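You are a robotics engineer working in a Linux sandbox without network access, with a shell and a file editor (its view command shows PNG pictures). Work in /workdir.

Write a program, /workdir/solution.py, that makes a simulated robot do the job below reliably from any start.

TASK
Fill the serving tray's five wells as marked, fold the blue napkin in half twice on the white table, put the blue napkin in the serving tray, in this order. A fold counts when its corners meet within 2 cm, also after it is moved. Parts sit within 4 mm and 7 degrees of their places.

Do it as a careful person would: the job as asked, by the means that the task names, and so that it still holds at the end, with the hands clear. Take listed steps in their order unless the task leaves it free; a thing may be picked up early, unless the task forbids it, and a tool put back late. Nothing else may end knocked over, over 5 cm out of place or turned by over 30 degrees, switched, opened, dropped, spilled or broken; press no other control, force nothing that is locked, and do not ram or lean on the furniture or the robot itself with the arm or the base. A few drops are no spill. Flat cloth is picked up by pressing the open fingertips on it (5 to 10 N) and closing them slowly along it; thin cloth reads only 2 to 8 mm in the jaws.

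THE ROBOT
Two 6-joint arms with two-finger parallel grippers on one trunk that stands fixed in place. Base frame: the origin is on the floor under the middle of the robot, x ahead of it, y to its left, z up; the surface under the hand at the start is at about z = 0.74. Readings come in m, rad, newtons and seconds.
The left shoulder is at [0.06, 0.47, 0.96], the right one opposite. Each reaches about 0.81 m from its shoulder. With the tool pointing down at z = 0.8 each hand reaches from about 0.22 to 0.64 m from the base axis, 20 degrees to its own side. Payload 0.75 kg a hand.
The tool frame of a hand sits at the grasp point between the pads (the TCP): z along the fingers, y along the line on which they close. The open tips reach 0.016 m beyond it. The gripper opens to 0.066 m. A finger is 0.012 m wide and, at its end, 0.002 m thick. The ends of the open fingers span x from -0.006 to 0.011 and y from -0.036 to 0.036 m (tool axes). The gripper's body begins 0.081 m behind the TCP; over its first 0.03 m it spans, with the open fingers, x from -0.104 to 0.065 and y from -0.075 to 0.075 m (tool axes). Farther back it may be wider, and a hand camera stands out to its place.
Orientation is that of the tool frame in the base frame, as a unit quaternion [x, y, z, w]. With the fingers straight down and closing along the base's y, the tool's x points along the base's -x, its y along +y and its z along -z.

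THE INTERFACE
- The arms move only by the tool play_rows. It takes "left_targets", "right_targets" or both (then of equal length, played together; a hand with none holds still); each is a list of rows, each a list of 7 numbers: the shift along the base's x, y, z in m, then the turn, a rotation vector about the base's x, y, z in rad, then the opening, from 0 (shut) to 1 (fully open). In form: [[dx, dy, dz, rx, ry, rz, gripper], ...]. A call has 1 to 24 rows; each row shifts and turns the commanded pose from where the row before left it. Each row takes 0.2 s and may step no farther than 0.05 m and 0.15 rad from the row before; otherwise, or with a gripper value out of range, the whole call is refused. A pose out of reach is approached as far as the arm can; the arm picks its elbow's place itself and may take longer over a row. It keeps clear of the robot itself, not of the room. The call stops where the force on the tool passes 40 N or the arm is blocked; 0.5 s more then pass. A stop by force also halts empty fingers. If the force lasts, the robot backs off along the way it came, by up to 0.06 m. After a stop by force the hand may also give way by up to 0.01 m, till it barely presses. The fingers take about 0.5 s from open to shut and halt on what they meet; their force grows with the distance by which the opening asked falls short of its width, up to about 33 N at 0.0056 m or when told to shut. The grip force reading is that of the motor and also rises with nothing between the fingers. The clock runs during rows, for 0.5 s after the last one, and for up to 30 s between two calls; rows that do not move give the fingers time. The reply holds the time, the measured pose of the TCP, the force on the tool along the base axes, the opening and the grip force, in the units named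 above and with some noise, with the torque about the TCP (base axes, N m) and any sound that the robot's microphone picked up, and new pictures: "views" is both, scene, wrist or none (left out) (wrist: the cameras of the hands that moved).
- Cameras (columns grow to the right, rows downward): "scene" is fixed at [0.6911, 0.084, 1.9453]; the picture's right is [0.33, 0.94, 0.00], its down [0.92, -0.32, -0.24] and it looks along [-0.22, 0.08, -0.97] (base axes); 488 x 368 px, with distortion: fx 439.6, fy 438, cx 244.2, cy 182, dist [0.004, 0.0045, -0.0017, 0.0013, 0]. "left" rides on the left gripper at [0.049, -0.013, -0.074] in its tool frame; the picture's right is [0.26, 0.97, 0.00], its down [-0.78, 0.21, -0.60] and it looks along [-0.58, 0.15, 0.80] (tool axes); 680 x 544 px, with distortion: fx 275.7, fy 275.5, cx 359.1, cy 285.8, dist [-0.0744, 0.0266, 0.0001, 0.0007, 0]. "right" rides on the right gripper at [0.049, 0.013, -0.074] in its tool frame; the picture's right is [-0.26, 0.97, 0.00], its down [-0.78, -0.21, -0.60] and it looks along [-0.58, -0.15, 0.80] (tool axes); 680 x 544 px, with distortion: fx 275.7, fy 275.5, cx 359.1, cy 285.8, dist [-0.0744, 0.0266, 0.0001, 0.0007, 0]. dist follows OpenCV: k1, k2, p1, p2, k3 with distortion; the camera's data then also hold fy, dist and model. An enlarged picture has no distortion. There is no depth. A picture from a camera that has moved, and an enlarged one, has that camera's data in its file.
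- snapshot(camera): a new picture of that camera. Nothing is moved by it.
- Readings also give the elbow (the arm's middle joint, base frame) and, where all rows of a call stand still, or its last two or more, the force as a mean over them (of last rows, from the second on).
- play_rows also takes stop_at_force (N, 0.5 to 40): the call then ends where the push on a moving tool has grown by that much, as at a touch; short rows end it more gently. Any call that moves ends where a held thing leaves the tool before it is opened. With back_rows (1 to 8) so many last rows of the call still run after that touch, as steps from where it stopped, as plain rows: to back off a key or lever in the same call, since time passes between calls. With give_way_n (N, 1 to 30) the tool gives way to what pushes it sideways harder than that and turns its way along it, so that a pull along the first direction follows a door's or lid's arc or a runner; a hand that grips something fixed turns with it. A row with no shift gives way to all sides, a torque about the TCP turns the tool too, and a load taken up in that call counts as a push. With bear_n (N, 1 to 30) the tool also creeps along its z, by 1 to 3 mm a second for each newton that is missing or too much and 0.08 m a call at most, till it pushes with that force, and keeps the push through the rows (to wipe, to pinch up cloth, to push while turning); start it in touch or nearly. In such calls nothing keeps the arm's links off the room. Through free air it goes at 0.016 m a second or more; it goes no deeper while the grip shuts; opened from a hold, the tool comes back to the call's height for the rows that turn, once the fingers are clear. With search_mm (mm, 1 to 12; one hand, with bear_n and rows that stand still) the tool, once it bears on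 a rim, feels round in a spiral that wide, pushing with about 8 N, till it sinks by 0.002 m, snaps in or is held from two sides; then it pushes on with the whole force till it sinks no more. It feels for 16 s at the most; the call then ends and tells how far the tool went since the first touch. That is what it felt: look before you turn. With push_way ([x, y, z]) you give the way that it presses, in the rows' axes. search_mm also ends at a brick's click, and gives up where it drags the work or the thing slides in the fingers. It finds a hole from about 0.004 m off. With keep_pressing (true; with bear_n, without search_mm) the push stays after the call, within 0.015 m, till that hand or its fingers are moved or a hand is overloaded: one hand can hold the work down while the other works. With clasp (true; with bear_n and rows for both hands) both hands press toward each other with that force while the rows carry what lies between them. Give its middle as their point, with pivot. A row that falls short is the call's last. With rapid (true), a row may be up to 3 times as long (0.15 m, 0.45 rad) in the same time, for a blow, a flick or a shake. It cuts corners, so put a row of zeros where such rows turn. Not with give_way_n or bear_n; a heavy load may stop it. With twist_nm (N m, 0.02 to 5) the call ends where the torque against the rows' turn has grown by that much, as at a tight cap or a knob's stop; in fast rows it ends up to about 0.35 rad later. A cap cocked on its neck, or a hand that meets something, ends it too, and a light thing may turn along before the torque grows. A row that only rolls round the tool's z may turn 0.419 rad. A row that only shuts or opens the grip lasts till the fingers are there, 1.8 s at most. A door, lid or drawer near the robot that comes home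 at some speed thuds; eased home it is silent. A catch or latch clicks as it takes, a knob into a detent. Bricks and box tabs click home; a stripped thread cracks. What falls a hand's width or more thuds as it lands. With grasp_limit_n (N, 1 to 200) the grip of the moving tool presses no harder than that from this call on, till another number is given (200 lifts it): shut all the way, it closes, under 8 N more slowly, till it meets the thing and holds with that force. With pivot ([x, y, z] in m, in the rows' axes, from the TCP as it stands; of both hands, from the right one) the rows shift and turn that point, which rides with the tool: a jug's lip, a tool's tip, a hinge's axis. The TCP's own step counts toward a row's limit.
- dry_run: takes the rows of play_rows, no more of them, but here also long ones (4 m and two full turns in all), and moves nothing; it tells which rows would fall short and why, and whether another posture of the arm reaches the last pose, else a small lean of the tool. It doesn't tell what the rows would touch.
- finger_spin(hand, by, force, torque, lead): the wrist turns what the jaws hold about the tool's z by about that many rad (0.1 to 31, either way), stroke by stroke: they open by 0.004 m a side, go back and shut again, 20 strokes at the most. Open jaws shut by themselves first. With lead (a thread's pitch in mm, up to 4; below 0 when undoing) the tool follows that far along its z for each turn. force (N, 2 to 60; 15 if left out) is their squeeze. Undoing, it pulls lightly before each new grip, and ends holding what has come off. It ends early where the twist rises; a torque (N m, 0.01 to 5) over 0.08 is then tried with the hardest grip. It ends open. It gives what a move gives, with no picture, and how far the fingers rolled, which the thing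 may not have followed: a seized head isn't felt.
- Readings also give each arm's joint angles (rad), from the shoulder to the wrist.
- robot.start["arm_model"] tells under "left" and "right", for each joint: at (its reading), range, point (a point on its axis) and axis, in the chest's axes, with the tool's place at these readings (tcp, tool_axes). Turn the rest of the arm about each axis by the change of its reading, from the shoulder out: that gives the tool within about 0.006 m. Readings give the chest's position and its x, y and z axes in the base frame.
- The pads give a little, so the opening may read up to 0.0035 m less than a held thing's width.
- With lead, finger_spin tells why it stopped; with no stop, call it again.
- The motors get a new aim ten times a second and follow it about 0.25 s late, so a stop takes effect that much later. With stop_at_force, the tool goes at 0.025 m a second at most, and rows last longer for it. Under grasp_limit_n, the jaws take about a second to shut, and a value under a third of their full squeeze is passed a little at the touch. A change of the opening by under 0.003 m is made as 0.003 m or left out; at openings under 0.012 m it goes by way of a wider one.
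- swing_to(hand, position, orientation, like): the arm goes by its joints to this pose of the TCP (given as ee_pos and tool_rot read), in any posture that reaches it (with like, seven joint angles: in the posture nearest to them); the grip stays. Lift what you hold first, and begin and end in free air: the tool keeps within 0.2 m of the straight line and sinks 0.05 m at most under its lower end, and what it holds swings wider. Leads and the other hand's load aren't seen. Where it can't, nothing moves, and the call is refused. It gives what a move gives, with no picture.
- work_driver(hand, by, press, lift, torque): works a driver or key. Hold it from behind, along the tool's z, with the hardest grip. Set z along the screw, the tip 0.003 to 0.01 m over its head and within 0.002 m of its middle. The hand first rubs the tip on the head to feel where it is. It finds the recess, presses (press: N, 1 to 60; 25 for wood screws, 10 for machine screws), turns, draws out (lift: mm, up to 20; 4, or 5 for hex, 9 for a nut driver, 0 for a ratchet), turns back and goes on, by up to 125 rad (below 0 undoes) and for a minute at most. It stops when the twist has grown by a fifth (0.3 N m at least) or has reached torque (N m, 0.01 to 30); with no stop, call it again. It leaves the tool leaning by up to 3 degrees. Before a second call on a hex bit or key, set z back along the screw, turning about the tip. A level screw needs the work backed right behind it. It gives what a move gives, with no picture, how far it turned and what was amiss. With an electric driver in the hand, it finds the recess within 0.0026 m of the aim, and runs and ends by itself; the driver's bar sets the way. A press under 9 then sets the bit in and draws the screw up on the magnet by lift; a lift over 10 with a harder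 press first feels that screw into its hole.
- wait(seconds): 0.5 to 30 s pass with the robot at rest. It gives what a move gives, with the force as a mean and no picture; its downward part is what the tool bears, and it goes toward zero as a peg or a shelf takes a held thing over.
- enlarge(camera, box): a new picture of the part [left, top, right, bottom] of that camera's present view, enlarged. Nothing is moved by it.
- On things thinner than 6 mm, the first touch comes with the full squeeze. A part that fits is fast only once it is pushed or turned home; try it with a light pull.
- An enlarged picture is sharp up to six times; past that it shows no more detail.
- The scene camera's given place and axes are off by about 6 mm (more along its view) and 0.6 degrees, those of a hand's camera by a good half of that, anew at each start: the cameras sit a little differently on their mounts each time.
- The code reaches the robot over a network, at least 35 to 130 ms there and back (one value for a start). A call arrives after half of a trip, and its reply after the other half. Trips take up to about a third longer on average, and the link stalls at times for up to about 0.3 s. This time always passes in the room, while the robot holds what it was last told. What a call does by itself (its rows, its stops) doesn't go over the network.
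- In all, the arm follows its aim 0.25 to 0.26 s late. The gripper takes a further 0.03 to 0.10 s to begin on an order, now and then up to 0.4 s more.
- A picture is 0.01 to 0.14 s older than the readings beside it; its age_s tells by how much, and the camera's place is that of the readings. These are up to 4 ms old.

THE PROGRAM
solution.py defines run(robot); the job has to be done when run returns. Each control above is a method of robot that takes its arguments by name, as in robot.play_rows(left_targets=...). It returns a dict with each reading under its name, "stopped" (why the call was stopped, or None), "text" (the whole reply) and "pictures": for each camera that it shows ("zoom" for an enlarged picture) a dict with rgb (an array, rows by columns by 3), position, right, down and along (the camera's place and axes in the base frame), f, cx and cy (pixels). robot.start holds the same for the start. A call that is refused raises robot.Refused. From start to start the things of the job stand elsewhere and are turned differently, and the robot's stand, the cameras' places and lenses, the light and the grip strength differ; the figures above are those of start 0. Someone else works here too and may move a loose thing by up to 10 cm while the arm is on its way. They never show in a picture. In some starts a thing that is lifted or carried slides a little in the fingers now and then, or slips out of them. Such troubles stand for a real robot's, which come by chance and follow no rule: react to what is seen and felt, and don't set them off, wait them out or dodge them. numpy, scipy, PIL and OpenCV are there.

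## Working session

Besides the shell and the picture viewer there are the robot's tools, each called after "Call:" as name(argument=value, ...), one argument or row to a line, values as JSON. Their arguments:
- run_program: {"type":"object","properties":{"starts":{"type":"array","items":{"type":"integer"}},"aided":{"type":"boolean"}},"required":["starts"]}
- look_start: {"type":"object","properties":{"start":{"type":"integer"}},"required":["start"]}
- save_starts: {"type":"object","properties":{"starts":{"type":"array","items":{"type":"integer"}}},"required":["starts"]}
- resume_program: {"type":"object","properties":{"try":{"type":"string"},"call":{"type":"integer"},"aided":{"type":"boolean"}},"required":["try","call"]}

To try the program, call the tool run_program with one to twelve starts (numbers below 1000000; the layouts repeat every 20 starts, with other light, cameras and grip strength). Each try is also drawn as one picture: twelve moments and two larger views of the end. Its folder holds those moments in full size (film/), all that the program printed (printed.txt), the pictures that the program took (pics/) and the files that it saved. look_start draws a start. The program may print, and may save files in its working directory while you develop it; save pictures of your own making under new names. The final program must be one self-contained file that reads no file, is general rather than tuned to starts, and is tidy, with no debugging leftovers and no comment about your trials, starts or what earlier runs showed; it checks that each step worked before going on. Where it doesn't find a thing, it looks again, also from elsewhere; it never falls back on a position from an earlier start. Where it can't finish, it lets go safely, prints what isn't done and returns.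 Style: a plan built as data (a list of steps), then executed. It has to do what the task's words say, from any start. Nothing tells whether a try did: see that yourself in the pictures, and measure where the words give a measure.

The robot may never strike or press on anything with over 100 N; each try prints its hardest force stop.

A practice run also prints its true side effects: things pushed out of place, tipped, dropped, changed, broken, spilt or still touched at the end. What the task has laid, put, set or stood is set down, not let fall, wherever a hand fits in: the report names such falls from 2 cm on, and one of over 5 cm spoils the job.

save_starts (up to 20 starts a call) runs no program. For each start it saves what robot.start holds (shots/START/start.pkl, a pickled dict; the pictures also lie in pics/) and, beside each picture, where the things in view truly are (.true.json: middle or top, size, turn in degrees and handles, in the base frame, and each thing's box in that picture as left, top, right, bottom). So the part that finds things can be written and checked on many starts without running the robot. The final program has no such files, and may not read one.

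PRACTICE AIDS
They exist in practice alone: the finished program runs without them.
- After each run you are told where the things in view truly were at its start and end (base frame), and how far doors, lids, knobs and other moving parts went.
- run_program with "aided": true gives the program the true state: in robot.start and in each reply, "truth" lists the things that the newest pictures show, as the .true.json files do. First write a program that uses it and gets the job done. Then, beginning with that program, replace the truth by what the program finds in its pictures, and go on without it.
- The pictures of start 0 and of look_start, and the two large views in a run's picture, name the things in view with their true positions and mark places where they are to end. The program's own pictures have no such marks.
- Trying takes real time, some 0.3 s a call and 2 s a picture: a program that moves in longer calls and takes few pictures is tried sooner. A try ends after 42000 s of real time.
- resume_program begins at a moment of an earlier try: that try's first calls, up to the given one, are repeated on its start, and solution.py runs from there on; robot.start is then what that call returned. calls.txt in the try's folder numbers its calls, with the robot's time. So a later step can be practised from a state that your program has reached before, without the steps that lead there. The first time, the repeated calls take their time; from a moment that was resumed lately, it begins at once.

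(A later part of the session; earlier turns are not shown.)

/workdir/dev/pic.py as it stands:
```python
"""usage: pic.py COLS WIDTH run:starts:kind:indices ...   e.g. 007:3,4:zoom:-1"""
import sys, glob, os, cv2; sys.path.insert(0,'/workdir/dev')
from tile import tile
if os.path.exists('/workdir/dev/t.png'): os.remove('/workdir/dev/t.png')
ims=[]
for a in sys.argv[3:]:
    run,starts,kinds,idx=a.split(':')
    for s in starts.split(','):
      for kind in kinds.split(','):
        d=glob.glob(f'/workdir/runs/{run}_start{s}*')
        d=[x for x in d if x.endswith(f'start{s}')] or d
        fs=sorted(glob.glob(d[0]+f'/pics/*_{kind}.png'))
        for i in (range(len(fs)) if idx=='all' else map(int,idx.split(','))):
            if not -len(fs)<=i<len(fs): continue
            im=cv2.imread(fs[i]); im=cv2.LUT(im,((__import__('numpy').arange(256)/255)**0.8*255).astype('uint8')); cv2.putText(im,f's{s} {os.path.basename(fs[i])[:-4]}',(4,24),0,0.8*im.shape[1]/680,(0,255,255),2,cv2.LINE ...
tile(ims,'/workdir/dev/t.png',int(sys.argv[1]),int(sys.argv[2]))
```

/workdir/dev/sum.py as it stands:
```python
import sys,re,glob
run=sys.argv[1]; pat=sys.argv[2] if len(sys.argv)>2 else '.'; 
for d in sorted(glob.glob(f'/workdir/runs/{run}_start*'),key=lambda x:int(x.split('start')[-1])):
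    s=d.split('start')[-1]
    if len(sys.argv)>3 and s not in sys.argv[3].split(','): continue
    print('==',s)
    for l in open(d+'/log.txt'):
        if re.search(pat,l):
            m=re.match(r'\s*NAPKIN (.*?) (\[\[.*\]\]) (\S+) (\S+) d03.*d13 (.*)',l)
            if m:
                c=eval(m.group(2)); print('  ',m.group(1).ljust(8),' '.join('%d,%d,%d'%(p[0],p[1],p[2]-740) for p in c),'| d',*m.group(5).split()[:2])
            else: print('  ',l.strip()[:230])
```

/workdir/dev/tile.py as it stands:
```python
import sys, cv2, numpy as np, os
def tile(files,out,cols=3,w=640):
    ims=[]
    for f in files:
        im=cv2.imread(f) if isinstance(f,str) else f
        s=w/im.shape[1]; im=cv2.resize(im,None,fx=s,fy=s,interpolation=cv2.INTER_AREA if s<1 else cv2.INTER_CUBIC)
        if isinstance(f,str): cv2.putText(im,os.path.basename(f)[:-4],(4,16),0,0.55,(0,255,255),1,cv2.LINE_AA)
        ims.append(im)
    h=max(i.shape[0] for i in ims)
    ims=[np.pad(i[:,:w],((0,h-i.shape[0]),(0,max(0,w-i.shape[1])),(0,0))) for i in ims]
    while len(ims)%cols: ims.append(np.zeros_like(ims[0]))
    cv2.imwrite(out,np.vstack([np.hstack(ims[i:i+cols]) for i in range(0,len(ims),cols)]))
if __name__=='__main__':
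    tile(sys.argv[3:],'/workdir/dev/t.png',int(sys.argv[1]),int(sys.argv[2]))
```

Call:
run_program(
  starts=[0,1,2,3,4,5,8,9,10,11,15,18],
  aided=true,
)

```text
start 0: the program ran to its end; ended at 135 s after 65 calls; force stops 1, the hardest at 46 N; side effects: none; picture: runs/022_start0/film.png
truly, at the start (base frame, m): serving tray middle [0.568, 0.34, 0.756], turned 86.0 degrees; juice glass middle [0.585, 0.424, 0.786], turned 86.0 degrees; green dip pot middle [0.676, 0.372, 0.769], turned 86.0 degrees; yellow butter pot middle [0.668, 0.272, 0.767], turned 86.0 degrees; white salt shaker middle [0.571, 0.245, 0.773], turned 86.0 degrees; black pepper shaker middle [0.578, 0.329, 0.773], turned 86.0 degrees; blue napkin middle [0.445, -0.02, 0.74], its own corners [[0.261, 0.169, 0.741], [0.259, -0.194, 0.741], [0.62, -0.203, 0.741], [0.622, 0.161, 0.741]], 100% lying open; white table top [0.52, 0.13, 0.74], turned -90.0 degrees; serving tray top [0.61, 0.337, 0.746], turned 86.0 degrees
truly, at the end (base frame, m): serving tray middle [0.568, 0.34, 0.756], turned 86.0 degrees; juice glass middle [0.585, 0.424, 0.786], turned 86.0 degrees; green dip pot middle [0.676, 0.372, 0.769], turned 86.0 degrees; yellow butter pot middle [0.668, 0.272, 0.767], turned 86.0 degrees; white salt shaker middle [0.571, 0.245, 0.773], turned 86.0 degrees; black pepper shaker middle [0.578, 0.329, 0.773], turned 86.0 degrees; blue napkin middle [0.426, 0.025, 0.747], its own corners [[0.333, 0.147, 0.741], [0.569, -0.069, 0.741], [0.361, 0.143, 0.743], [0.352, 0.142, 0.742]], 31% lying open; white table top [0.52, 0.13, 0.74], turned -90.0 degrees; serving tray top [0.61, 0.337, 0.746], turned 86.0 degrees; yellow screw cap middle [0.28,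 -0.493, 0.757], turned 0.0 degrees; red screw cap middle [0.28, -0.428, 0.757], turned 0.0 degrees; blue screw cap middle [0.28, -0.558, 0.757], turned 0.0 degrees; white dripper middle [0.355, -0.453, 0.76], turned 0.0 degrees; white dripper middle [0.355, -0.501, 0.76], turned 0.0 degrees; white dripper middle [0.355, -0.549, 0.76], turned 0.0 degrees; dripper stand middle [0.355, -0.525, 0.748], turned -90.0 degrees

start 1: the program ran to its end; ended at 124 s after 57 calls; force stops 0; side effects: tt napkin is still touched; picture: runs/022_start1/film.png
truly, at the start (base frame, m): serving tray middle [0.503, 0.396, 0.756], turned -98.0 degrees; juice glass middle [0.481, 0.313, 0.786], turned -98.0 degrees; green dip pot middle [0.393, 0.371, 0.769], turned -98.0 degrees; yellow butter pot middle [0.407, 0.47, 0.767], turned -98.0 degrees; white salt shaker middle [0.506, 0.492, 0.773], turned -98.0 degrees; black pepper shaker middle [0.494, 0.407, 0.773], turned -98.0 degrees; blue napkin middle [0.485, -0.081, 0.74], its own corners [[0.329, 0.131, 0.741], [0.28, -0.227, 0.741], [0.633, -0.286, 0.741], [0.685, 0.074, 0.741]], 100% lying open; white table top [0.52, 0.13, 0.74], turned -90.0 degrees; serving tray top [0.462, 0.402, 0.746], turned -98.0 degrees
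truly, at the end (base frame, m): serving tray middle [0.503, 0.396, 0.756], turned -98.0 degrees; juice glass middle [0.481, 0.313, 0.786], turned -98.0 degrees; green dip pot middle [0.393, 0.371, 0.769], turned -98.0 degrees; yellow butter pot middle [0.407, 0.47, 0.767], turned -98.0 degrees; white salt shaker middle [0.506, 0.492, 0.773], turned -98.0 degrees; black pepper shaker middle [0.494, 0.407, 0.773], turned -98.0 degrees; blue napkin middle [0.689, 0.006, 0.782], its own corners [[0.661, 0.009, 0.849], [0.617, 0.061, 0.78], [0.651, 0.004, 0.844], [0.662, 0.008, 0.845]], 15% lying open; white table top [0.52, 0.13, 0.74], turned -90.0 degrees; serving tray top [0.462, 0.402, 0.746], turned -98.0 degrees; yellow screw cap middle [0.28, -0.493, 0.757], turned 0.0 degrees; red screw cap middle [0.28, -0.428, 0.757], turned 0.0 degrees; blue screw cap middle [0.28, -0.558, 0.757], turned 0.0 degrees; white dripper middle [0.355, -0.501, 0.76], turned 0.0 degrees; white dripper middle [0.355, -0.453, 0.76], turned 0.0 degrees; white dripper middle [0.355, -0.549, 0.76], turned 0.0 degrees; dripper stand middle [0.355, -0.525, 0.748], turned -90.0 degrees

start 2: the program ran to its end; ended at 108 s after 56 calls; force stops 7, the hardest at 54 N; side effects: none; picture: runs/022_start2/film.png
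truly, at the start (base frame, m): serving tray middle [0.565, 0.343, 0.756], turned -88.0 degrees; juice glass middle [0.557, 0.258, 0.786], turned -88.0 degrees; green dip pot middle [0.461, 0.3, 0.769], turned -88.0 degrees; yellow butter pot middle [0.458, 0.4, 0.767], turned -88.0 degrees; white salt shaker middle [0.552, 0.438, 0.773], turned -88.0 degrees; black pepper shaker middle [0.554, 0.353, 0.773], turned -88.0 degrees; blue napkin middle [0.442, -0.074, 0.74], its own corners [[0.27, 0.125, 0.741], [0.247, -0.237, 0.741], [0.606, -0.266, 0.741], [0.628, 0.096, 0.741]], 100% lying open; white table top [0.52, 0.13, 0.74], turned -90.0 degrees; serving tray top [0.523, 0.342, 0.746], turned -88.0 degrees
truly, at the end (base frame, m): serving tray middle [0.565, 0.343, 0.756], turned -88.0 degrees; juice glass middle [0.557, 0.258, 0.786], turned -88.0 degrees; green dip pot middle [0.461, 0.3, 0.769], turned -88.0 degrees; yellow butter pot middle [0.458, 0.4, 0.767], turned -88.0 degrees; white salt shaker middle [0.552, 0.438, 0.773], turned -88.0 degrees; black pepper shaker middle [0.554, 0.353, 0.773], turned -88.0 degrees; blue napkin middle [0.408, -0.174, 0.743], its own corners [[0.497, 0.012, 0.741], [0.471, -0.351, 0.741], [0.463, -0.358, 0.741], [0.501, 0.001, 0.742]], 50% lying open; white table top [0.52, 0.13, 0.74], turned -90.0 degrees; serving tray top [0.523, 0.342, 0.746], turned -88.0 degrees; red screw cap middle [0.28, -0.428, 0.757], turned 0.0 degrees; white dripper middle [0.355, -0.453, 0.76], turned 0.0 degrees; white dripper middle [0.355, -0.501, 0.76], turned 0.0 degrees; yellow screw cap middle [0.28, -0.493, 0.757], turned 0.0 degrees; dripper stand middle [0.355, -0.525, 0.748], turned -90.0 degrees; white dripper middle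 [0.355, -0.549, 0.76], turned 0.0 degrees; blue screw cap middle [0.28, -0.558, 0.757], turned 0.0 degrees

start 3: the program ran to its end; ended at 98 s after 50 calls; force stops 5, the hardest at 48 N; side effects: tt napkin is still touched; picture: runs/022_start3/film.png
truly, at the start (base frame, m): serving tray middle [0.558, 0.372, 0.756], turned -77.0 degrees; juice glass middle [0.567, 0.287, 0.786], turned -77.0 degrees; green dip pot middle [0.464, 0.31, 0.769], turned -77.0 degrees; yellow butter pot middle [0.442, 0.408, 0.767], turned -77.0 degrees; white salt shaker middle [0.527, 0.463, 0.773], turned -77.0 degrees; black pepper shaker middle [0.546, 0.38, 0.773], turned -77.0 degrees; blue napkin middle [0.495, -0.02, 0.74], its own corners [[0.311, 0.169, 0.741], [0.309, -0.194, 0.741], [0.67, -0.203, 0.741], [0.672, 0.161, 0.741]], 100% lying open; white table top [0.57, 0.13, 0.74], turned -90.0 degrees; serving tray top [0.517, 0.363, 0.746], turned -77.0 degrees
truly, at the end (base frame, m): serving tray middle [0.558, 0.372, 0.756], turned -77.0 degrees; juice glass middle [0.567, 0.287, 0.786], turned -77.0 degrees; green dip pot middle [0.464, 0.31, 0.769], turned -77.0 degrees; yellow butter pot middle [0.442, 0.408, 0.767], turned -77.0 degrees; white salt shaker middle [0.527, 0.463, 0.773], turned -77.0 degrees; black pepper shaker middle [0.546, 0.38, 0.773], turned -77.0 degrees; blue napkin middle [0.415, -0.173, 0.747], its own corners [[0.483, 0.019, 0.741], [0.501, -0.344, 0.741], [0.494, -0.354, 0.742], [0.488, 0.008, 0.742]], 47% lying open; white table top [0.57, 0.13, 0.74], turned -90.0 degrees; serving tray top [0.517, 0.363, 0.746], turned -77.0 degrees; red screw cap middle [0.33, -0.428, 0.757], turned 0.0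 degrees; white dripper middle [0.405, -0.453, 0.76], turned 0.0 degrees; yellow screw cap middle [0.33, -0.493, 0.757], turned 0.0 degrees; white dripper middle [0.405, -0.501, 0.76], turned 0.0 degrees; dripper stand middle [0.405, -0.525, 0.748], turned -90.0 degrees; white dripper middle [0.405, -0.549, 0.76], turned 0.0 degrees; blue screw cap middle [0.33, -0.558, 0.757], turned 0.0 degrees

start 4: the program ran to its end; ended at 135 s after 67 calls; force stops 0; side effects: none; picture: runs/022_start4/film.png
truly, at the start (base frame, m): serving tray middle [0.465, 0.354, 0.756], turned -94.0 degrees; juice glass middle [0.45, 0.27, 0.786], turned -94.0 degrees; green dip pot middle [0.358, 0.321, 0.769], turned -94.0 degrees; yellow butter pot middle [0.364, 0.421, 0.767], turned -94.0 degrees; white salt shaker middle [0.461, 0.45, 0.773], turned -94.0 degrees; black pepper shaker middle [0.456, 0.365, 0.773], turned -94.0 degrees; blue napkin middle [0.477, -0.009, 0.74], its own corners [[0.269, 0.152, 0.741], [0.318, -0.206, 0.741], [0.675, -0.165, 0.741], [0.626, 0.194, 0.741]], 100% lying open; white table top [0.57, 0.13, 0.74], turned -90.0 degrees; serving tray top [0.424, 0.357, 0.746], turned -94.0 degrees
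truly, at the end (base frame, m): serving tray middle [0.465, 0.354, 0.756], turned -94.0 degrees; juice glass middle [0.45, 0.27, 0.786], turned -94.0 degrees; green dip pot middle [0.358, 0.321, 0.769], turned -94.0 degrees; yellow butter pot middle [0.364, 0.421, 0.767], turned -94.0 degrees; white salt shaker middle [0.461, 0.45, 0.773], turned -94.0 degrees; black pepper shaker middle [0.456, 0.365, 0.773], turned -94.0 degrees; blue napkin middle [0.424, 0.04, 0.752], its own corners [[0.338, 0.148, 0.741], [0.605, 0.015, 0.759], [0.356, 0.143, 0.751], [0.35, 0.141, 0.743]], 25% lying open; white table top [0.57, 0.13, 0.74], turned -90.0 degrees; serving tray top [0.424, 0.357, 0.746], turned -94.0 degrees; yellow screw cap middle [0.33, -0.493, 0.757], turned 0.0 degrees; blue screw cap middle [0.33, -0.558, 0.757], turned 0.0 degrees; red screw cap middle [0.33, -0.428, 0.757], turned 0.0 degrees; green screw cap middle [0.33, -0.623, 0.757], turned 0.0 degrees; white dripper middle [0.405, -0.501, 0.76], turned 0.0 degrees; white dripper middle [0.405, -0.453, 0.76], turned 0.0 degrees; white dripper middle [0.405, -0.549, 0.76], turned 0.0 degrees

start 5: the program ran to its end; ended at 107 s after 49 calls; force stops 2, the hardest at 52 N; side effects: none; picture: runs/022_start5/film.png
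truly, at the start (base frame, m): serving tray middle [0.476, 0.392, 0.756], turned 81.0 degrees; juice glass middle [0.499, 0.475, 0.786], turned 81.0 degrees; green dip pot middle [0.586, 0.416, 0.769], turned 81.0 degrees; yellow butter pot middle [0.57, 0.317, 0.767], turned 81.0 degrees; white salt shaker middle [0.471, 0.297, 0.773], turned 81.0 degrees; black pepper shaker middle [0.484, 0.381, 0.773], turned 81.0 degrees; blue napkin middle [0.479, -0.053, 0.74], its own corners [[0.296, 0.136, 0.741], [0.293, -0.227, 0.741], [0.653, -0.236, 0.741], [0.656, 0.127, 0.741]], 100% lying open; white table top [0.57, 0.13, 0.74], turned -90.0 degrees; serving tray top [0.517, 0.386, 0.746], turned 81.0 degrees
truly, at the end (base frame, m): serving tray middle [0.476, 0.392, 0.756], turned 81.0 degrees; juice glass middle [0.499, 0.475, 0.786], turned 81.0 degrees; green dip pot middle [0.586, 0.416, 0.769], turned 81.0 degrees; yellow butter pot middle [0.57, 0.317, 0.767], turned 81.0 degrees; white salt shaker middle [0.471, 0.297, 0.773], turned 81.0 degrees; black pepper shaker middle [0.484, 0.381, 0.773], turned 81.0 degrees; blue napkin middle [0.58, -0.179, 0.744], its own corners [[0.546, 0.02, 0.741], [0.717, -0.299, 0.741], [0.724, -0.3, 0.742], [0.555, 0.014, 0.742]], 48% lying open; white table top [0.57, 0.13, 0.74], turned -90.0 degrees; serving tray top [0.517, 0.386, 0.746], turned 81.0 degrees; white dripper middle [0.405, -0.453, 0.76], turned 0.0 degrees; sauce caddy middle [0.528, -0.538, 0.758], turned -91.0 degrees; white dripper middle [0.405, -0.501, 0.76], turned 0.0 degrees; red screw cap middle [0.33, -0.428, 0.757], turned 0.0 degrees; dripper stand middle [0.405, -0.525, 0.748], turned -90.0 degrees; sauce caddy leaflet middle [0.745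, -0.585, 0.873], turned -90.0 degrees; white dripper middle [0.405, -0.549, 0.76], turned 0.0 degrees

start 8: the program ran to its end; ended at 192 s after 101 calls; force stops 1, the hardest at 44 N; side effects: none; picture: runs/022_start8/film.png
truly, at the start (base frame, m): serving tray middle [0.453, 0.354, 0.756], turned -94.0 degrees; juice glass middle [0.437, 0.27, 0.786], turned -94.0 degrees; green dip pot middle [0.346, 0.321, 0.769], turned -94.0 degrees; yellow butter pot middle [0.352, 0.421, 0.767], turned -94.0 degrees; white salt shaker middle [0.449, 0.45, 0.773], turned -94.0 degrees; black pepper shaker middle [0.444, 0.365, 0.773], turned -94.0 degrees; blue napkin middle [0.424, -0.084, 0.74], its own corners [[0.265, 0.126, 0.741], [0.219, -0.234, 0.741], [0.575, -0.287, 0.741], [0.621, 0.074, 0.741]], 100% lying open; white table top [0.52, 0.08, 0.74], turned -90.0 degrees; serving tray top [0.412, 0.357, 0.746], turned -94.0 degrees
truly, at the end (base frame, m): serving tray middle [0.453, 0.354, 0.756], turned -94.0 degrees; juice glass middle [0.437, 0.27, 0.786], turned -94.0 degrees; green dip pot middle [0.346, 0.321, 0.769], turned -94.0 degrees; yellow butter pot middle [0.352, 0.421, 0.767], turned -94.0 degrees; white salt shaker middle [0.449, 0.45, 0.773], turned -94.0 degrees; black pepper shaker middle [0.444, 0.365, 0.773], turned -94.0 degrees; blue napkin middle [0.391, -0.005, 0.75], its own corners [[0.326, 0.118, 0.741], [0.564, -0.098, 0.756], [0.348, 0.117, 0.741], [0.343, 0.114, 0.742]], 26% lying open; white table top [0.52, 0.08, 0.74], turned -90.0 degrees; serving tray top [0.412, 0.357, 0.746], turned -94.0 degrees; red screw cap middle [0.28, -0.478, 0.757], turned 0.0 degrees; yellow screw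 cap middle [0.28, -0.543, 0.757], turned 0.0 degrees; white dripper middle [0.355, -0.503, 0.76], turned 0.0 degrees; blue screw cap middle [0.28, -0.608, 0.757], turned 0.0 degrees; white dripper middle [0.355, -0.551, 0.76], turned 0.0 degrees; white dripper middle [0.355, -0.599, 0.76], turned 0.0 degrees; dripper stand middle [0.355, -0.575, 0.748], turned -90.0 degrees

start 9: the program ran to its end; ended at 68 s after 35 calls; force stops 4, the hardest at 54 N; side effects: none; picture: runs/022_start9/film.png
truly, at the start (base frame, m): serving tray middle [0.446, 0.347, 0.756], turned -91.0 degrees; juice glass middle [0.434, 0.262, 0.786], turned -91.0 degrees; green dip pot middle [0.34, 0.309, 0.769], turned -91.0 degrees; yellow butter pot middle [0.342, 0.409, 0.767], turned -91.0 degrees; white salt shaker middle [0.438, 0.442, 0.773], turned -91.0 degrees; black pepper shaker middle [0.436, 0.357, 0.773], turned -91.0 degrees; blue napkin middle [0.462, -0.107, 0.74], its own corners [[0.293, 0.095, 0.741], [0.264, -0.267, 0.741], [0.623, -0.302, 0.741], [0.651, 0.06, 0.741]], 100% lying open; white table top [0.52, 0.08, 0.74], turned -90.0 degrees; serving tray top [0.405, 0.348, 0.746], turned -91.0 degrees
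truly, at the end (base frame, m): serving tray middle [0.446, 0.347, 0.756], turned -91.0 degrees; juice glass middle [0.434, 0.262, 0.786], turned -91.0 degrees; green dip pot middle [0.34, 0.309, 0.769], turned -91.0 degrees; yellow butter pot middle [0.342, 0.409, 0.767], turned -91.0 degrees; white salt shaker middle [0.438, 0.442, 0.773], turned -91.0 degrees; black pepper shaker middle [0.436, 0.357, 0.773], turned -91.0 degrees; blue napkin middle [0.437, -0.05, 0.741], its own corners [[0.514, 0.142, 0.741], [0.527, -0.221, 0.741], [0.526, -0.231, 0.741], [0.515, 0.133, 0.742]], 53% lying open; white table top [0.52, 0.08, 0.74], turned -90.0 degrees; serving tray top [0.405, 0.348, 0.746], turned -91.0 degrees; white dripper middle [0.355, -0.503, 0.76], turned 0.0 degrees; white dripper middle [0.355, -0.551, 0.76], turned 0.0 degrees; dripper stand middle [0.355, -0.575, 0.748], turned -90.0 degrees; white dripper middle [0.355, -0.599, 0.76], turned 0.0 degrees; sauce caddy middle [0.475, -0.585, 0.758], turned -90.0 degrees; white dripper middle [0.355, -0.647, 0.76], turned 0.0 degrees

start 10: the program ran to its end; ended at 117 s after 53 calls; force stops 0; side effects: tt napkin is still touched; picture: runs/022_start10/film.png
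truly, at the start (base frame, m): serving tray middle [0.608, 0.373, 0.756], turned -12.0 degrees; juice glass middle [0.69, 0.347, 0.786], turned -12.0 degrees; green dip pot middle [0.627, 0.263, 0.769], turned -12.0 degrees; yellow butter pot middle [0.529, 0.283, 0.767], turned -12.0 degrees; white salt shaker middle [0.513, 0.383, 0.773], turned -12.0 degrees; black pepper shaker middle [0.597, 0.366, 0.773], turned -12.0 degrees; blue napkin middle [0.506, -0.069, 0.74], its own corners [[0.336, 0.132, 0.741], [0.309, -0.229, 0.741], [0.667, -0.263, 0.741], [0.695, 0.099, 0.741]], 100% lying open; white table top [0.57, 0.13, 0.74], turned -90.0 degrees; serving tray top [0.6, 0.333, 0.746], turned -12.0 degrees
truly, at the end (base frame, m): serving tray middle [0.608, 0.373, 0.756], turned -12.0 degrees; juice glass middle [0.69, 0.347, 0.786], turned -12.0 degrees; green dip pot middle [0.627, 0.263, 0.769], turned -12.0 degrees; yellow butter pot middle [0.529, 0.283, 0.767], turned -12.0 degrees; white salt shaker middle [0.513, 0.383, 0.773], turned -12.0 degrees; black pepper shaker middle [0.597, 0.366, 0.773], turned -12.0 degrees; blue napkin middle [0.55, -0.038, 0.764], its own corners [[0.519, 0.036, 0.835], [0.551, 0.033, 0.807], [0.538, 0.03, 0.838], [0.538, 0.032, 0.837]], 19% lying open; white table top [0.57, 0.13, 0.74], turned -90.0 degrees; serving tray top [0.6, 0.333, 0.746], turned -12.0 degrees; yellow screw cap middle [0.33, -0.493, 0.757], turned 0.0 degrees; red screw cap middle [0.33, -0.428, 0.757], turned 0.0 degrees; blue screw cap middle [0.33, -0.558, 0.757], turned 0.0 degrees; white dripper middle [0.405, -0.453, 0.76], turned 0.0 degrees; white dripper middle [0.405, -0.501, 0.76], turned 0.0 degrees; white dripper middle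 [0.405, -0.549, 0.76], turned 0.0 degrees; green screw cap middle [0.33, -0.623, 0.757], turned 0.0 degrees

start 11: the program ran to its end; ended at 134 s after 63 calls; force stops 0; side effects: none; picture: runs/022_start11/film.png
truly, at the start (base frame, m): serving tray middle [0.527, 0.384, 0.756], turned 85.0 degrees; juice glass middle [0.544, 0.468, 0.786], turned 85.0 degrees; green dip pot middle [0.635, 0.415, 0.769], turned 85.0 degrees; yellow butter pot middle [0.627, 0.316, 0.767], turned 85.0 degrees; white salt shaker middle [0.529, 0.289, 0.773], turned 85.0 degrees; black pepper shaker middle [0.536, 0.373, 0.773], turned 85.0 degrees; blue napkin middle [0.467, -0.003, 0.74], its own corners [[0.259, 0.158, 0.741], [0.308, -0.202, 0.741], [0.665, -0.159, 0.741], [0.616, 0.201, 0.741]], 100% lying open; white table top [0.52, 0.18, 0.74], turned -90.0 degrees; serving tray top [0.569, 0.381, 0.746], turned 85.0 degrees
truly, at the end (base frame, m): serving tray middle [0.527, 0.384, 0.756], turned 85.0 degrees; juice glass middle [0.544, 0.468, 0.786], turned 85.0 degrees; green dip pot middle [0.635, 0.415, 0.769], turned 85.0 degrees; yellow butter pot middle [0.627, 0.316, 0.767], turned 85.0 degrees; white salt shaker middle [0.529, 0.289, 0.773], turned 85.0 degrees; black pepper shaker middle [0.536, 0.373, 0.773], turned 85.0 degrees; blue napkin middle [0.428, 0.028, 0.751], its own corners [[0.338, 0.133, 0.741], [0.554, -0.049, 0.759], [0.333, 0.128, 0.744], [0.357, 0.131, 0.742]], 26% lying open; white table top [0.52, 0.18, 0.74], turned -90.0 degrees; serving tray top [0.569, 0.381, 0.746], turned 85.0 degrees; blue screw cap middle [0.28, -0.508, 0.757], turned 0.0 degrees; green screw cap middle [0.28, -0.573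, 0.757], turned 0.0 degrees; yellow screw cap middle [0.28, -0.443, 0.757], turned 0.0 degrees; white dripper middle [0.355, -0.499, 0.76], turned 0.0 degrees; white dripper middle [0.355, -0.547, 0.76], turned 0.0 degrees; white dripper middle [0.355, -0.451, 0.76], turned 0.0 degrees; red screw cap middle [0.28, -0.378, 0.757], turned 0.0 degrees

start 15: the program ran to its end; ended at 140 s after 64 calls; force stops 0; side effects: none; picture: runs/022_start15/film.png
truly, at the start (base frame, m): serving tray middle [0.538, 0.354, 0.756], turned 87.0 degrees; juice glass middle [0.553, 0.438, 0.786], turned 87.0 degrees; green dip pot middle [0.645, 0.388, 0.769], turned 87.0 degrees; yellow butter pot middle [0.639, 0.288, 0.767], turned 87.0 degrees; white salt shaker middle [0.543, 0.258, 0.773], turned 87.0 degrees; black pepper shaker middle [0.547, 0.343, 0.773], turned 87.0 degrees; blue napkin middle [0.495, -0.02, 0.74], its own corners [[0.311, 0.169, 0.741], [0.309, -0.194, 0.741], [0.67, -0.203, 0.741], [0.672, 0.161, 0.741]], 100% lying open; white table top [0.57, 0.13, 0.74], turned -90.0 degrees; serving tray top [0.579, 0.351, 0.746], turned 87.0 degrees
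truly, at the end (base frame, m): serving tray middle [0.538, 0.354, 0.756], turned 87.0 degrees; juice glass middle [0.553, 0.438, 0.786], turned 87.0 degrees; green dip pot middle [0.645, 0.388, 0.769], turned 87.0 degrees; yellow butter pot middle [0.639, 0.288, 0.767], turned 87.0 degrees; white salt shaker middle [0.543, 0.258, 0.773], turned 87.0 degrees; black pepper shaker middle [0.547, 0.343, 0.773], turned 87.0 degrees; blue napkin middle [0.404, 0.015, 0.752], its own corners [[0.312, 0.106, 0.741], [0.539, -0.018, 0.742], [0.367, 0.137, 0.748], [0.352, 0.112, 0.741]], 26% lying open; white table top [0.57, 0.13, 0.74], turned -90.0 degrees; serving tray top [0.579, 0.351, 0.746], turned 87.0 degrees; yellow screw cap middle [0.33, -0.493, 0.757], turned 0.0 degrees; blue screw cap middle [0.33, -0.558, 0.757], turned 0.0 degrees; red screw cap middle [0.33, -0.428, 0.757], turned 0.0 degrees; green screw cap middle [0.33, -0.623, 0.757], turned 0.0 degrees; white dripper middle [0.405, -0.501, 0.76], turned 0.0 degrees; white dripper middle [0.405, -0.453, 0.76], turned 0.0 degrees; white dripper middle [0.405, -0.549, 0.76], turned 0.0 degrees

start 18: the program ran to its end; ended at 121 s after 58 calls; force stops 0; side effects: none; picture: runs/022_start18/film.png
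truly, at the start (base frame, m): serving tray middle [0.462, 0.382, 0.756], turned -13.0 degrees; juice glass middle [0.543, 0.354, 0.786], turned -13.0 degrees; green dip pot middle [0.478, 0.271, 0.769], turned -13.0 degrees; yellow butter pot middle [0.381, 0.293, 0.767], turned -13.0 degrees; white salt shaker middle [0.367, 0.393, 0.773], turned -13.0 degrees; black pepper shaker middle [0.45, 0.374, 0.773], turned -13.0 degrees; blue napkin middle [0.491, -0.081, 0.74], its own corners [[0.293, 0.093, 0.741], [0.32, -0.269, 0.741], [0.679, -0.249, 0.741], [0.652, 0.113, 0.741]], 100% lying open; white table top [0.57, 0.13, 0.74], turned -90.0 degrees; serving tray top [0.453, 0.342, 0.746], turned -13.0 degrees
truly, at the end (base frame, m): serving tray middle [0.462, 0.382, 0.756], turned -13.0 degrees; juice glass middle [0.543, 0.354, 0.786], turned -13.0 degrees; green dip pot middle [0.478, 0.271, 0.769], turned -13.0 degrees; yellow butter pot middle [0.381, 0.293, 0.767], turned -13.0 degrees; white salt shaker middle [0.367, 0.393, 0.773], turned -13.0 degrees; black pepper shaker middle [0.45, 0.374, 0.773], turned -13.0 degrees; blue napkin middle [0.539, -0.099, 0.748], its own corners [[0.564, 0.019, 0.741], [0.559, 0.013, 0.762], [0.552, 0.015, 0.78], [0.575, 0.006, 0.741]], 24% lying open; white table top [0.57, 0.13, 0.74], turned -90.0 degrees; serving tray top [0.453, 0.342, 0.746], turned -13.0 degrees; yellow screw cap middle [0.33, -0.493, 0.757], turned 0.0 degrees; red screw cap middle [0.33, -0.428, 0.757], turned 0.0 degrees; blue screw cap middle [0.33, -0.558, 0.757], turned 0.0 degrees; white dripper middle [0.405, -0.501, 0.76], turned 0.0 degrees; green screw cap middle [0.33, -0.623, 0.757], turned 0.0 degrees; white dripper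 middle [0.405, -0.453, 0.76], turned 0.0 degrees; white dripper middle [0.405, -0.549, 0.76], turned 0.0 degrees
```

```bash
cd /workdir; python3 dev/sum.py 022 'VARIANT|^AT (down|in|turned|slid|shut|laid)|HELD|SPREAD|TROUBLE|CRASH|bend|passed|blocked|heading' 0,1,4,10,11 | sed -e "s/'lean.*'entry'/'entry'/; s/, 'retry.*//" | cut -c1-200
```

```text
== 0
   VARIANT {'entry': 0.028, 'first': 0, 'under': 0.022, 'plough': 45, 'grip': 55, 'depth': 0.012, 'dip': 0.0, '
   AT down tip off [-3.8 -1.2  4. ] corners [[196, 349, 1], [197, -16, 1], [199, -24, 1], [196, 341, 2]] top 0.755 w 54.0
   AT in tip off [-8.1  9.9  4.3] corners [[164, 338, 1], [165, -27, 1], [167, -35, 1], [164, 330, 2]] top 0.755 w 54.0
   AT turned tip off [-7.2  8.3  5. ] corners [[140, 351, 1], [141, -14, 1], [143, -22, 1], [140, 343, 2]] top 0.763 w 54.3
   [25] t=56.6 (434) | r [ 422.7 -227.3  776.6] F[ 4.4  1.4 -2.7] T[ 2. 13. -3.] w54.3 stops so far: 1, the hardest at 46 N stopped in row 8 (right hand): the force on the tool passed its limit at 46 
   AT slid tip off [-61.4   7.8   5.3] corners [[100, 346, 1], [102, -19, 1], [103, -27, 1], [100, 338, 2]] top 0.771 w 54.3
   AT shut tip off [ 2.6 -0.7  6.1] corners [[45, 347, 1], [40, -15, 3], [43, -21, 7], [45, 341, 2]] top 0.769 w 1.9
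   HELD [[-42, -1, 18], [-46, 7, 10]] w 1.9
   bend [ 22.3  31.1 123.7 -40.6 -31.2 107.6] [ 29.5  22.6 103.1   0.2  33.7  86.5] [ 28.7  24.1 102.9   0.3  33.6  86.1] 8
   HELD [[-43, -6, 19], [-50, -1, 12]] w 1.9
   HELD [[-37, -21, 16], [-46, -7, 11]] w 1.9
   heading 90.35152001134571
   SPREAD low 60 [[22, -2, 1], [-20, 2, 39], [-18, 2, 45], [15, -2, 2]]
   AT laid tip off [ 4.6 -1.4 15.1] corners [[41, 38, 1], [44, 7, 24], [44, 10, 31], [40, 31, 2]] top 0.781 w 1.9
   SPREAD laid 41 [[17, -1, 1], [-15, 2, 24], [-12, 2, 31], [10, -2, 2]]
   SPREAD fold2 30 [[11, -3, 1], [-16, 6, 9], [2, 1, 5], [4, -3, 2]]
   AT down tip off [-4.2 -1.2  4. ] corners [[196, -32, 1], [204, -5, 9], [199, -23, 5], [195, -25, 2]] top 0.779 w 61.2
   AT in tip off [-17.2  10.4   4.3] corners [[173, -44, 1], [181, -16, 9], [176, -35, 5], [172, -37, 2]] top 0.779 w 61.2
   AT turned tip off [-18.3  14.7   3.1] corners [[151, -38, 1], [159, -10, 9], [154, -29, 5], [151, -31, 2]] top 0.778 w 61.2
   AT slid tip off [-17.7  13.7   3. ] corners [[61, -29, 1], [69, -1, 8], [64, -20, 6], [61, -22, 2]] top 0.778 w 61.6
   AT shut tip off [-2.4  0.3  4.2] corners [[49, -22, 12], [58, 2, 7], [52, -13, 16], [48, -17, 11]] top 0.777 w 3.4
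   SPREAD shut 27 [[10, -2, 12], [-15, 6, 7], [1, 0, 16], [4, -4, 11]]
   HELD [[-51, 6, -15], [-56, -9, 12], [-50, -8, -9], [-49, -2, -10]] w 2.3
   bend [ 41.5  51.7  75.7 -98.2 -20.5 176.4] [46.8 58.7 35.7  1.9 64.2 89.9] [46.9 58.9 35.1  1.6 64.5 90.5] 20
   HELD [[-50, 1, -19], [-61, -4, 15], [-52, -9, -12], [-48, -7, -13]] w 2.3
   HELD [[-50, 9, -18], [10, 95, 252], [-51, -4, -11], [-50, -3, -12]] w 2.3
   SPREAD laid 303 [[78, 23, 29], [-206, -77, 1], [63, 29, 27], [65, 25, 27]]
   SPREAD moved 322 [[88, 21, 1], [-218, -75, 1], [61, 29, 3], [69, 25, 2]]
== 1
   VARIANT {'entry': 0.012, 'first': 30, 'under': 0.018, 'plough': 45, 'grip': 55, 'depth': 0.016, 'dip': 0.0, 
   AT down tip off [-5.4 -2.1  4.8] corners [[190, 370, 1], [196, 5, 1], [196, -6, 1], [194, 360, 2]] top 0.755 w 54.8
   AT in tip off [-2.2  1.4  6. ] corners [[156, 358, 1], [162, -6, 1], [162, -17, 1], [160, 348, 2]] top 0.756 w 55.2
   AT turned tip off [-0.9  1.5  6.7] corners [[127, 356, 1], [133, -9, 1], [133, -20, 1], [131, 346, 2]] top 0.768 w 55.2
   AT slid tip off [-4.1  3.6  4.9] corners [[39, 349, 1], [46, -15, 2], [45, -25, 6], [43, 338, 2]] top 0.763 w 55.2
   AT shut tip off [ 2.4 -1.6  5.4] corners [[38, 345, 1], [39, -16, 4], [41, -25, 9], [41, 339, 2]] top 0.768 w 2.0
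   HELD [[-41, 5, 15], [-45, 11, 2]] w 2.0
   bend [ 22.6  32.  121.1 -45.9 -29.7 111.3] [ 30.   23.9 100.6  -0.   35.5  85. ] [ 29.4  25.3 100.7  -0.4  35.7  85.1] 9
   HELD [[-42, -3, 15], [-47, 1, 3]] w 1.8
   HELD [[-41, -4, 15], [-45, -1, 3]] w 1.8
   heading 90.0
   SPREAD low 64 [[23, -2, 1], [-23, 2, 40], [-17, -2, 51], [16, 1, 2]]
   AT laid tip off [ 6.2 -1.1 14.5] corners [[34, 34, 1], [41, 2, 23], [35, 14, 33], [37, 27, 2]] top 0.781 w 2.0
   SPREAD laid 40 [[15, -3, 1], [-17, 4, 23], [-5, -1, 33], [8, 0, 2]]
   SPREAD fold2 23 [[8, -4, 1], [-13, 5, 4], [5, 0, 8], [1, 0, 2]]
   AT down tip off [-6.3 -3.2  1.1] corners [[194, -11, 1], [203, 10, 4], [198, -7, 8], [198, -3, 2]] top 0.78 w 62.0
   AT in tip off [-15.7   7.9   1.7] corners [[173, -30, 1], [181, -9, 4], [177, -27, 8], [176, -23, 2]] top 0.78 w 62.0
   AT turned tip off [-1.   3.   2.3] corners [[132, -31, 1], [140, -10, 4], [135, -27, 8], [134, -24, 2]] top 0.779 w 62.2
   AT slid tip off [-22.2  18.1   2.5] corners [[75, -32, 1], [82, -11, 4], [79, -28, 7], [78, -25, 2]] top 0.779 w 62.0
   AT shut tip off [11.8 -4.2  6.7] corners [[31, -5, 2], [38, 16, 5], [33, 0, 10], [31, 2, 6]] top 0.779 w 2.2
   SPREAD shut 22 [[8, -2, 2], [-13, 5, 5], [4, 0, 10], [1, -2, 6]]
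   HELD [[-31, 2, 11], [-29, -6, 30], [-31, -4, 11], [-29, -2, 15]] w 2.0
   TROUBLE a pose is out of the arm's reach
== 4
   VARIANT {'entry': 0.012, 'first': 30, 'under': 0.018, 'plough': 55, 'grip': 55, 'depth': 0.012, 'dip': 0.0, 
   AT down tip off [-2.5 -1.8  4.8] corners [[195, 369, 1], [196, 3, 1], [196, -7, 1], [194, 360, 2]] top 0.755 w 54.0
   AT in tip off [1.9 1.2 6.4] corners [[159, 357, 1], [160, -8, 1], [160, -17, 1], [159, 348, 2]] top 0.757 w 54.6
   AT turned tip off [-0.1  2.7  6.7] corners [[134, 357, 1], [135, -9, 1], [135, -18, 1], [133, 348, 2]] top 0.76 w 54.6
   AT slid tip off [-2.2  4.6  5.5] corners [[43, 350, 1], [44, -16, 2], [42, -25, 4], [43, 341, 2]] top 0.759 w 54.6
   AT shut tip off [4.9 0.4 5.9] corners [[41, 344, 1], [36, -18, 5], [36, -26, 12], [40, 336, 2]] top 0.77 w 2.0
   HELD [[-40, -2, 12], [-43, 8, -1]] w 2.0
   bend [ 23.6  32.  121.3 -48.2 -32.  114.1] [ 30.8  23.6 101.1  -3.8  33.   89.3] [ 30.3  25.6 100.7  -5.3  33.4  90.5] 9
   HELD [[-35, -13, 14], [-45, 1, 2]] w 2.0
   HELD [[-34, -17, 10], [-42, 1, 1]] w 2.0
   heading 90.32010114116365
   SPREAD low 76 [[30, -1, 1], [-35, 1, 42], [-17, 1, 49], [22, -1, 2]]
   AT laid tip off [ 5.3 -2.2 12.7] corners [[34, 40, 1], [34, 1, 30], [35, 7, 33], [34, 32, 2]] top 0.782 w 2.2
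   SPREAD laid 49 [[20, -1, 1], [-19, 0, 30], [-13, 1, 33], [12, 0, 2]]
   SPREAD fold2 28 [[12, -4, 1], [-14, 6, 9], [-2, 1, 14], [4, -3, 2]]
   AT down tip off [-5.  -2.   3.2] corners [[196, -8, 1], [203, 18, 9], [199, 6, 14], [196, 0, 2]] top 0.78 w 61.3
   AT in tip off [-12.4   5.9   3.2] corners [[172, -24, 1], [179, 2, 9], [176, -10, 14], [172, -16, 2]] top 0.78 w 61.6
   AT turned tip off [-6.3  5.4  3.2] corners [[138, -25, 1], [145, 1, 9], [142, -11, 14], [138, -17, 2]] top 0.78 w 61.3
   AT slid tip off [-16.   10.2   2.9] corners [[59, -25, 1], [66, 3, 9], [63, -11, 13], [59, -17, 2]] top 0.78 w 61.6
   AT shut tip off [1.8 1.1 4.7] corners [[47, -19, 10], [57, 6, 10], [52, -6, 16], [48, -10, 14]] top 0.779 w 3.1
   SPREAD shut 27 [[12, -4, 10], [-14, 5, 10], [-1, 1, 16], [3, -3, 14]]
   HELD [[-48, 9, -15], [-55, -7, 11], [-52, -5, -6], [-48, 2, -8]] w 3.1
   bend [  41.4   55.2   71.2 -103.   -19.7  174.9] [47.2 70.1 13.7 -2.7 77.9 90.7] [47.2 69.3 16.4 -2.9 76.3 91.6] 23
   HELD [[-48, 4, -17], [-57, 0, 21], [-51, -6, -6], [-47, -3, -11]] w 2.8
   HELD [[-49, 9, -16], [-40, 140, 248], [-51, -3, -5], [-48, 2, -10]] w 2.8
   SPREAD laid 287 [[76, 2, 35], [-210, -8, 19], [65, 6, 25], [69, 0, 28]]
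   SPREAD moved 301 [[83, 2, 1], [-217, -8, 19], [65, 5, 11], [69, 1, 3]]
== 10
   VARIANT {'entry': 0.018, 'first': 15, 'under': 0.018, 'plough': 45, 'grip': 70, 'depth': 0.012, 'dip': 0.0, 
   AT down tip off [-5.  -2.5  3.9] corners [[192, 366, 1], [198, -1, 1], [199, -10, 1], [196, 356, 2]] top 0.754 w 54.1
   AT in tip off [-1.9 -0.1  4.9] corners [[157, 360, 1], [163, -8, 1], [164, -17, 1], [161, 349, 2]] top 0.754 w 54.7
   AT turned tip off [-4.  -0.1  4.3] corners [[132, 364, 1], [138, -4, 1], [140, -13, 1], [136, 354, 2]] top 0.761 w 54.7
   AT slid tip off [-3.1  2.8  6.3] corners [[37, 355, 1], [43, -12, 3], [43, -22, 6], [41, 345, 2]] top 0.762 w 54.7
   AT shut tip off [-0.5  0.9  4.9] corners [[40, 351, 1], [38, -14, 6], [40, -22, 14], [44, 343, 2]] top 0.767 w 2.0
   HELD [[-40, 2, 10], [-38, 19, -6]] w 2.0
   bend [ 22.6  30.7 124.3 -40.5 -29.7 104.7] [ 29.7  22.3 103.6  -1.   35.   84.7] [ 29.2  23.6 103.8  -1.8  34.7  85.2] 8
   HELD [[-41, -2, 10], [-46, 8, -5]] w 2.0
   HELD [[-39, -17, 6], [-45, -4, -5]] w 2.0
   heading 90.77421992851029
   SPREAD low 60 [[23, -1, 1], [-21, 1, 36], [-16, -1, 46], [13, 1, 2]]
   AT laid tip off [ 3.8 -1.3 13.7] corners [[39, 38, 1], [42, 6, 20], [40, 10, 31], [43, 29, 2]] top 0.781 w 2.0
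   SPREAD laid 41 [[17, -2, 1], [-15, 1, 20], [-11, -1, 31], [8, 2, 2]]
   SPREAD fold2 29 [[12, -3, 1], [-15, 3, 8], [1, 0, 12], [3, 1, 2]]
   AT down tip off [-6.  -0.9  5. ] corners [[196, -21, 1], [201, 6, 8], [198, -10, 12], [199, -12, 2]] top 0.779 w 61.5
   AT in tip off [-11.2   8.5   4.9] corners [[169, -35, 1], [175, -7, 8], [172, -23, 12], [173, -25, 2]] top 0.779 w 61.5
   AT turned tip off [-16.1  14.2   5.1] corners [[148, -36, 1], [153, -9, 8], [151, -26, 11], [151, -27, 2]] top 0.778 w 61.2
   AT slid tip off [-2.3  1.7  5.3] corners [[47, -17, 1], [53, 10, 8], [50, -7, 11], [50, -8, 2]] top 0.778 w 61.9
   AT shut tip off [-1.4  0.4  1.8] corners [[42, -18, 9], [49, 7, 9], [45, -9, 16], [45, -10, 11]] top 0.778 w 2.4
   SPREAD shut 26 [[11, -3, 9], [-15, 4, 9], [2, 0, 16], [3, 0, 11]]
   HELD [[-42, 0, -11], [-44, -11, 18], [-42, -11, -2], [-45, -7, -2]] w 2.4
   bend [  40.8   53.    73.  -100.9  -20.2  176.6] [46.2 62.1 29.1  4.3 70.4 84.5] [ 47.3  57.3  41.1 175.5 -58.6 -88.6] 21
   TROUBLE wrist not back
== 11
   VARIANT {'entry': 0.028, 'first': 0, 'under': 0.022, 'plough': 55, 'grip': 70, 'depth': 0.016, 'dip': 0.0, '
   AT down tip off [-1.6 -2.9  1.7] corners [[191, 344, 1], [190, -16, 1], [192, -24, 1], [193, 336, 2]] top 0.755 w 55.0
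   AT in tip off [-6.6 11.5  1.5] corners [[160, 329, 1], [159, -29, 1], [161, -38, 1], [162, 321, 2]] top 0.755 w 54.6
   AT turned tip off [-2.   4.3  2.8] corners [[130, 344, 1], [136, -15, 1], [139, -22, 1], [132, 336, 2]] top 0.763 w 55.4
   AT slid tip off [-4.2  5.   1.9] corners [[42, 338, 1], [48, -20, 2], [49, -28, 4], [44, 330, 2]] top 0.762 w 55.4
   AT shut tip off [-1.9  3.8  4.1] corners [[47, 325, 1], [42, -28, 8], [45, -32, 10], [47, 322, 2]] top 0.767 w 1.8
   HELD [[-48, 10, -6], [-52, 15, -10]] w 1.8
   bend [ 20.8  30.4 123.5 -43.2 -31.3 113.7] [ 28.9  21.5 103.8   7.   34.9  83.5] [ 28.3  23.2 103.5   5.9  35.2  84.3] 10
   HELD [[-51, -5, -3], [-54, -4, -4]] w 2.0
   HELD [[-48, -14, -7], [-52, 2, -7]] w 1.8
   heading 89.34893745705195
   SPREAD low 68 [[24, -1, 1], [-24, 1, 49], [-17, 1, 52], [17, -1, 2]]
   AT laid tip off [ 2.9 -4.1 10. ] corners [[35, 47, 1], [43, 7, 31], [39, 20, 36], [36, 41, 2]] top 0.779 w 1.8
   SPREAD laid 50 [[18, -3, 1], [-21, 4, 31], [-9, 0, 36], [12, -2, 2]]
   SPREAD fold2 43 [[2, 1, 1], [-16, 11, 5], [18, -14, 13], [-4, 2, 2]]
   AT down tip off [-3.7 -2.7  3.9] corners [[193, -27, 1], [203, -8, 5], [178, -43, 13], [194, -21, 2]] top 0.778 w 61.4
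   AT in tip off [-18.5  11.2   3.9] corners [[172, -41, 1], [182, -22, 5], [157, -57, 13], [173, -35, 2]] top 0.778 w 61.4
   AT turned tip off [-17.4  13.1   2.8] corners [[147, -36, 1], [157, -17, 5], [134, -52, 12], [148, -30, 2]] top 0.778 w 61.2
   AT slid tip off [-7.6  2.1  1.7] corners [[48, -10, 1], [58, 8, 5], [34, -26, 13], [49, -4, 2]] top 0.778 w 61.6
   AT shut tip off [0.5 1.9 7.8] corners [[39, -13, 2], [50, 6, 1], [28, -26, 15], [39, -7, 2]] top 0.777 w 2.0
   SPREAD shut 41 [[3, 0, 2], [-16, 11, 1], [16, -11, 15], [-3, 0, 2]]
   HELD [[-42, 6, 7], [-45, -9, 26], [-35, 3, -15], [-40, 3, 13]] w 2.0
   bend [ 42.7  51.3  76.  -99.  -16.7 176.3] [47.5 59.4 33.7 -0.1 67.3 91.2] [47.6 59.9 31.7 -0.8 69.2 91.1] 19
   HELD [[-27, 23, -14], [-46, -19, 47], [-32, 4, -13], [-20, 29, 8]] w 1.8
   HELD [[-26, 27, -2], [76, 55, 265], [-30, 3, -12], [-18, 30, 11]] w 2.0
   SPREAD laid 268 [[68, 21, 20], [-190, -53, 21], [65, 10, 39], [58, 22, 20]]
   SPREAD moved 280 [[71, 18, 1], [-198, -54, 19], [74, 12, 4], [53, 24, 2]]
```

```bash
cd /workdir && python3 dev/pic.py 6 330 022:0,1,4,8,10,11,15,18:zoom:1,2,3 
```

```text
(no output)
```

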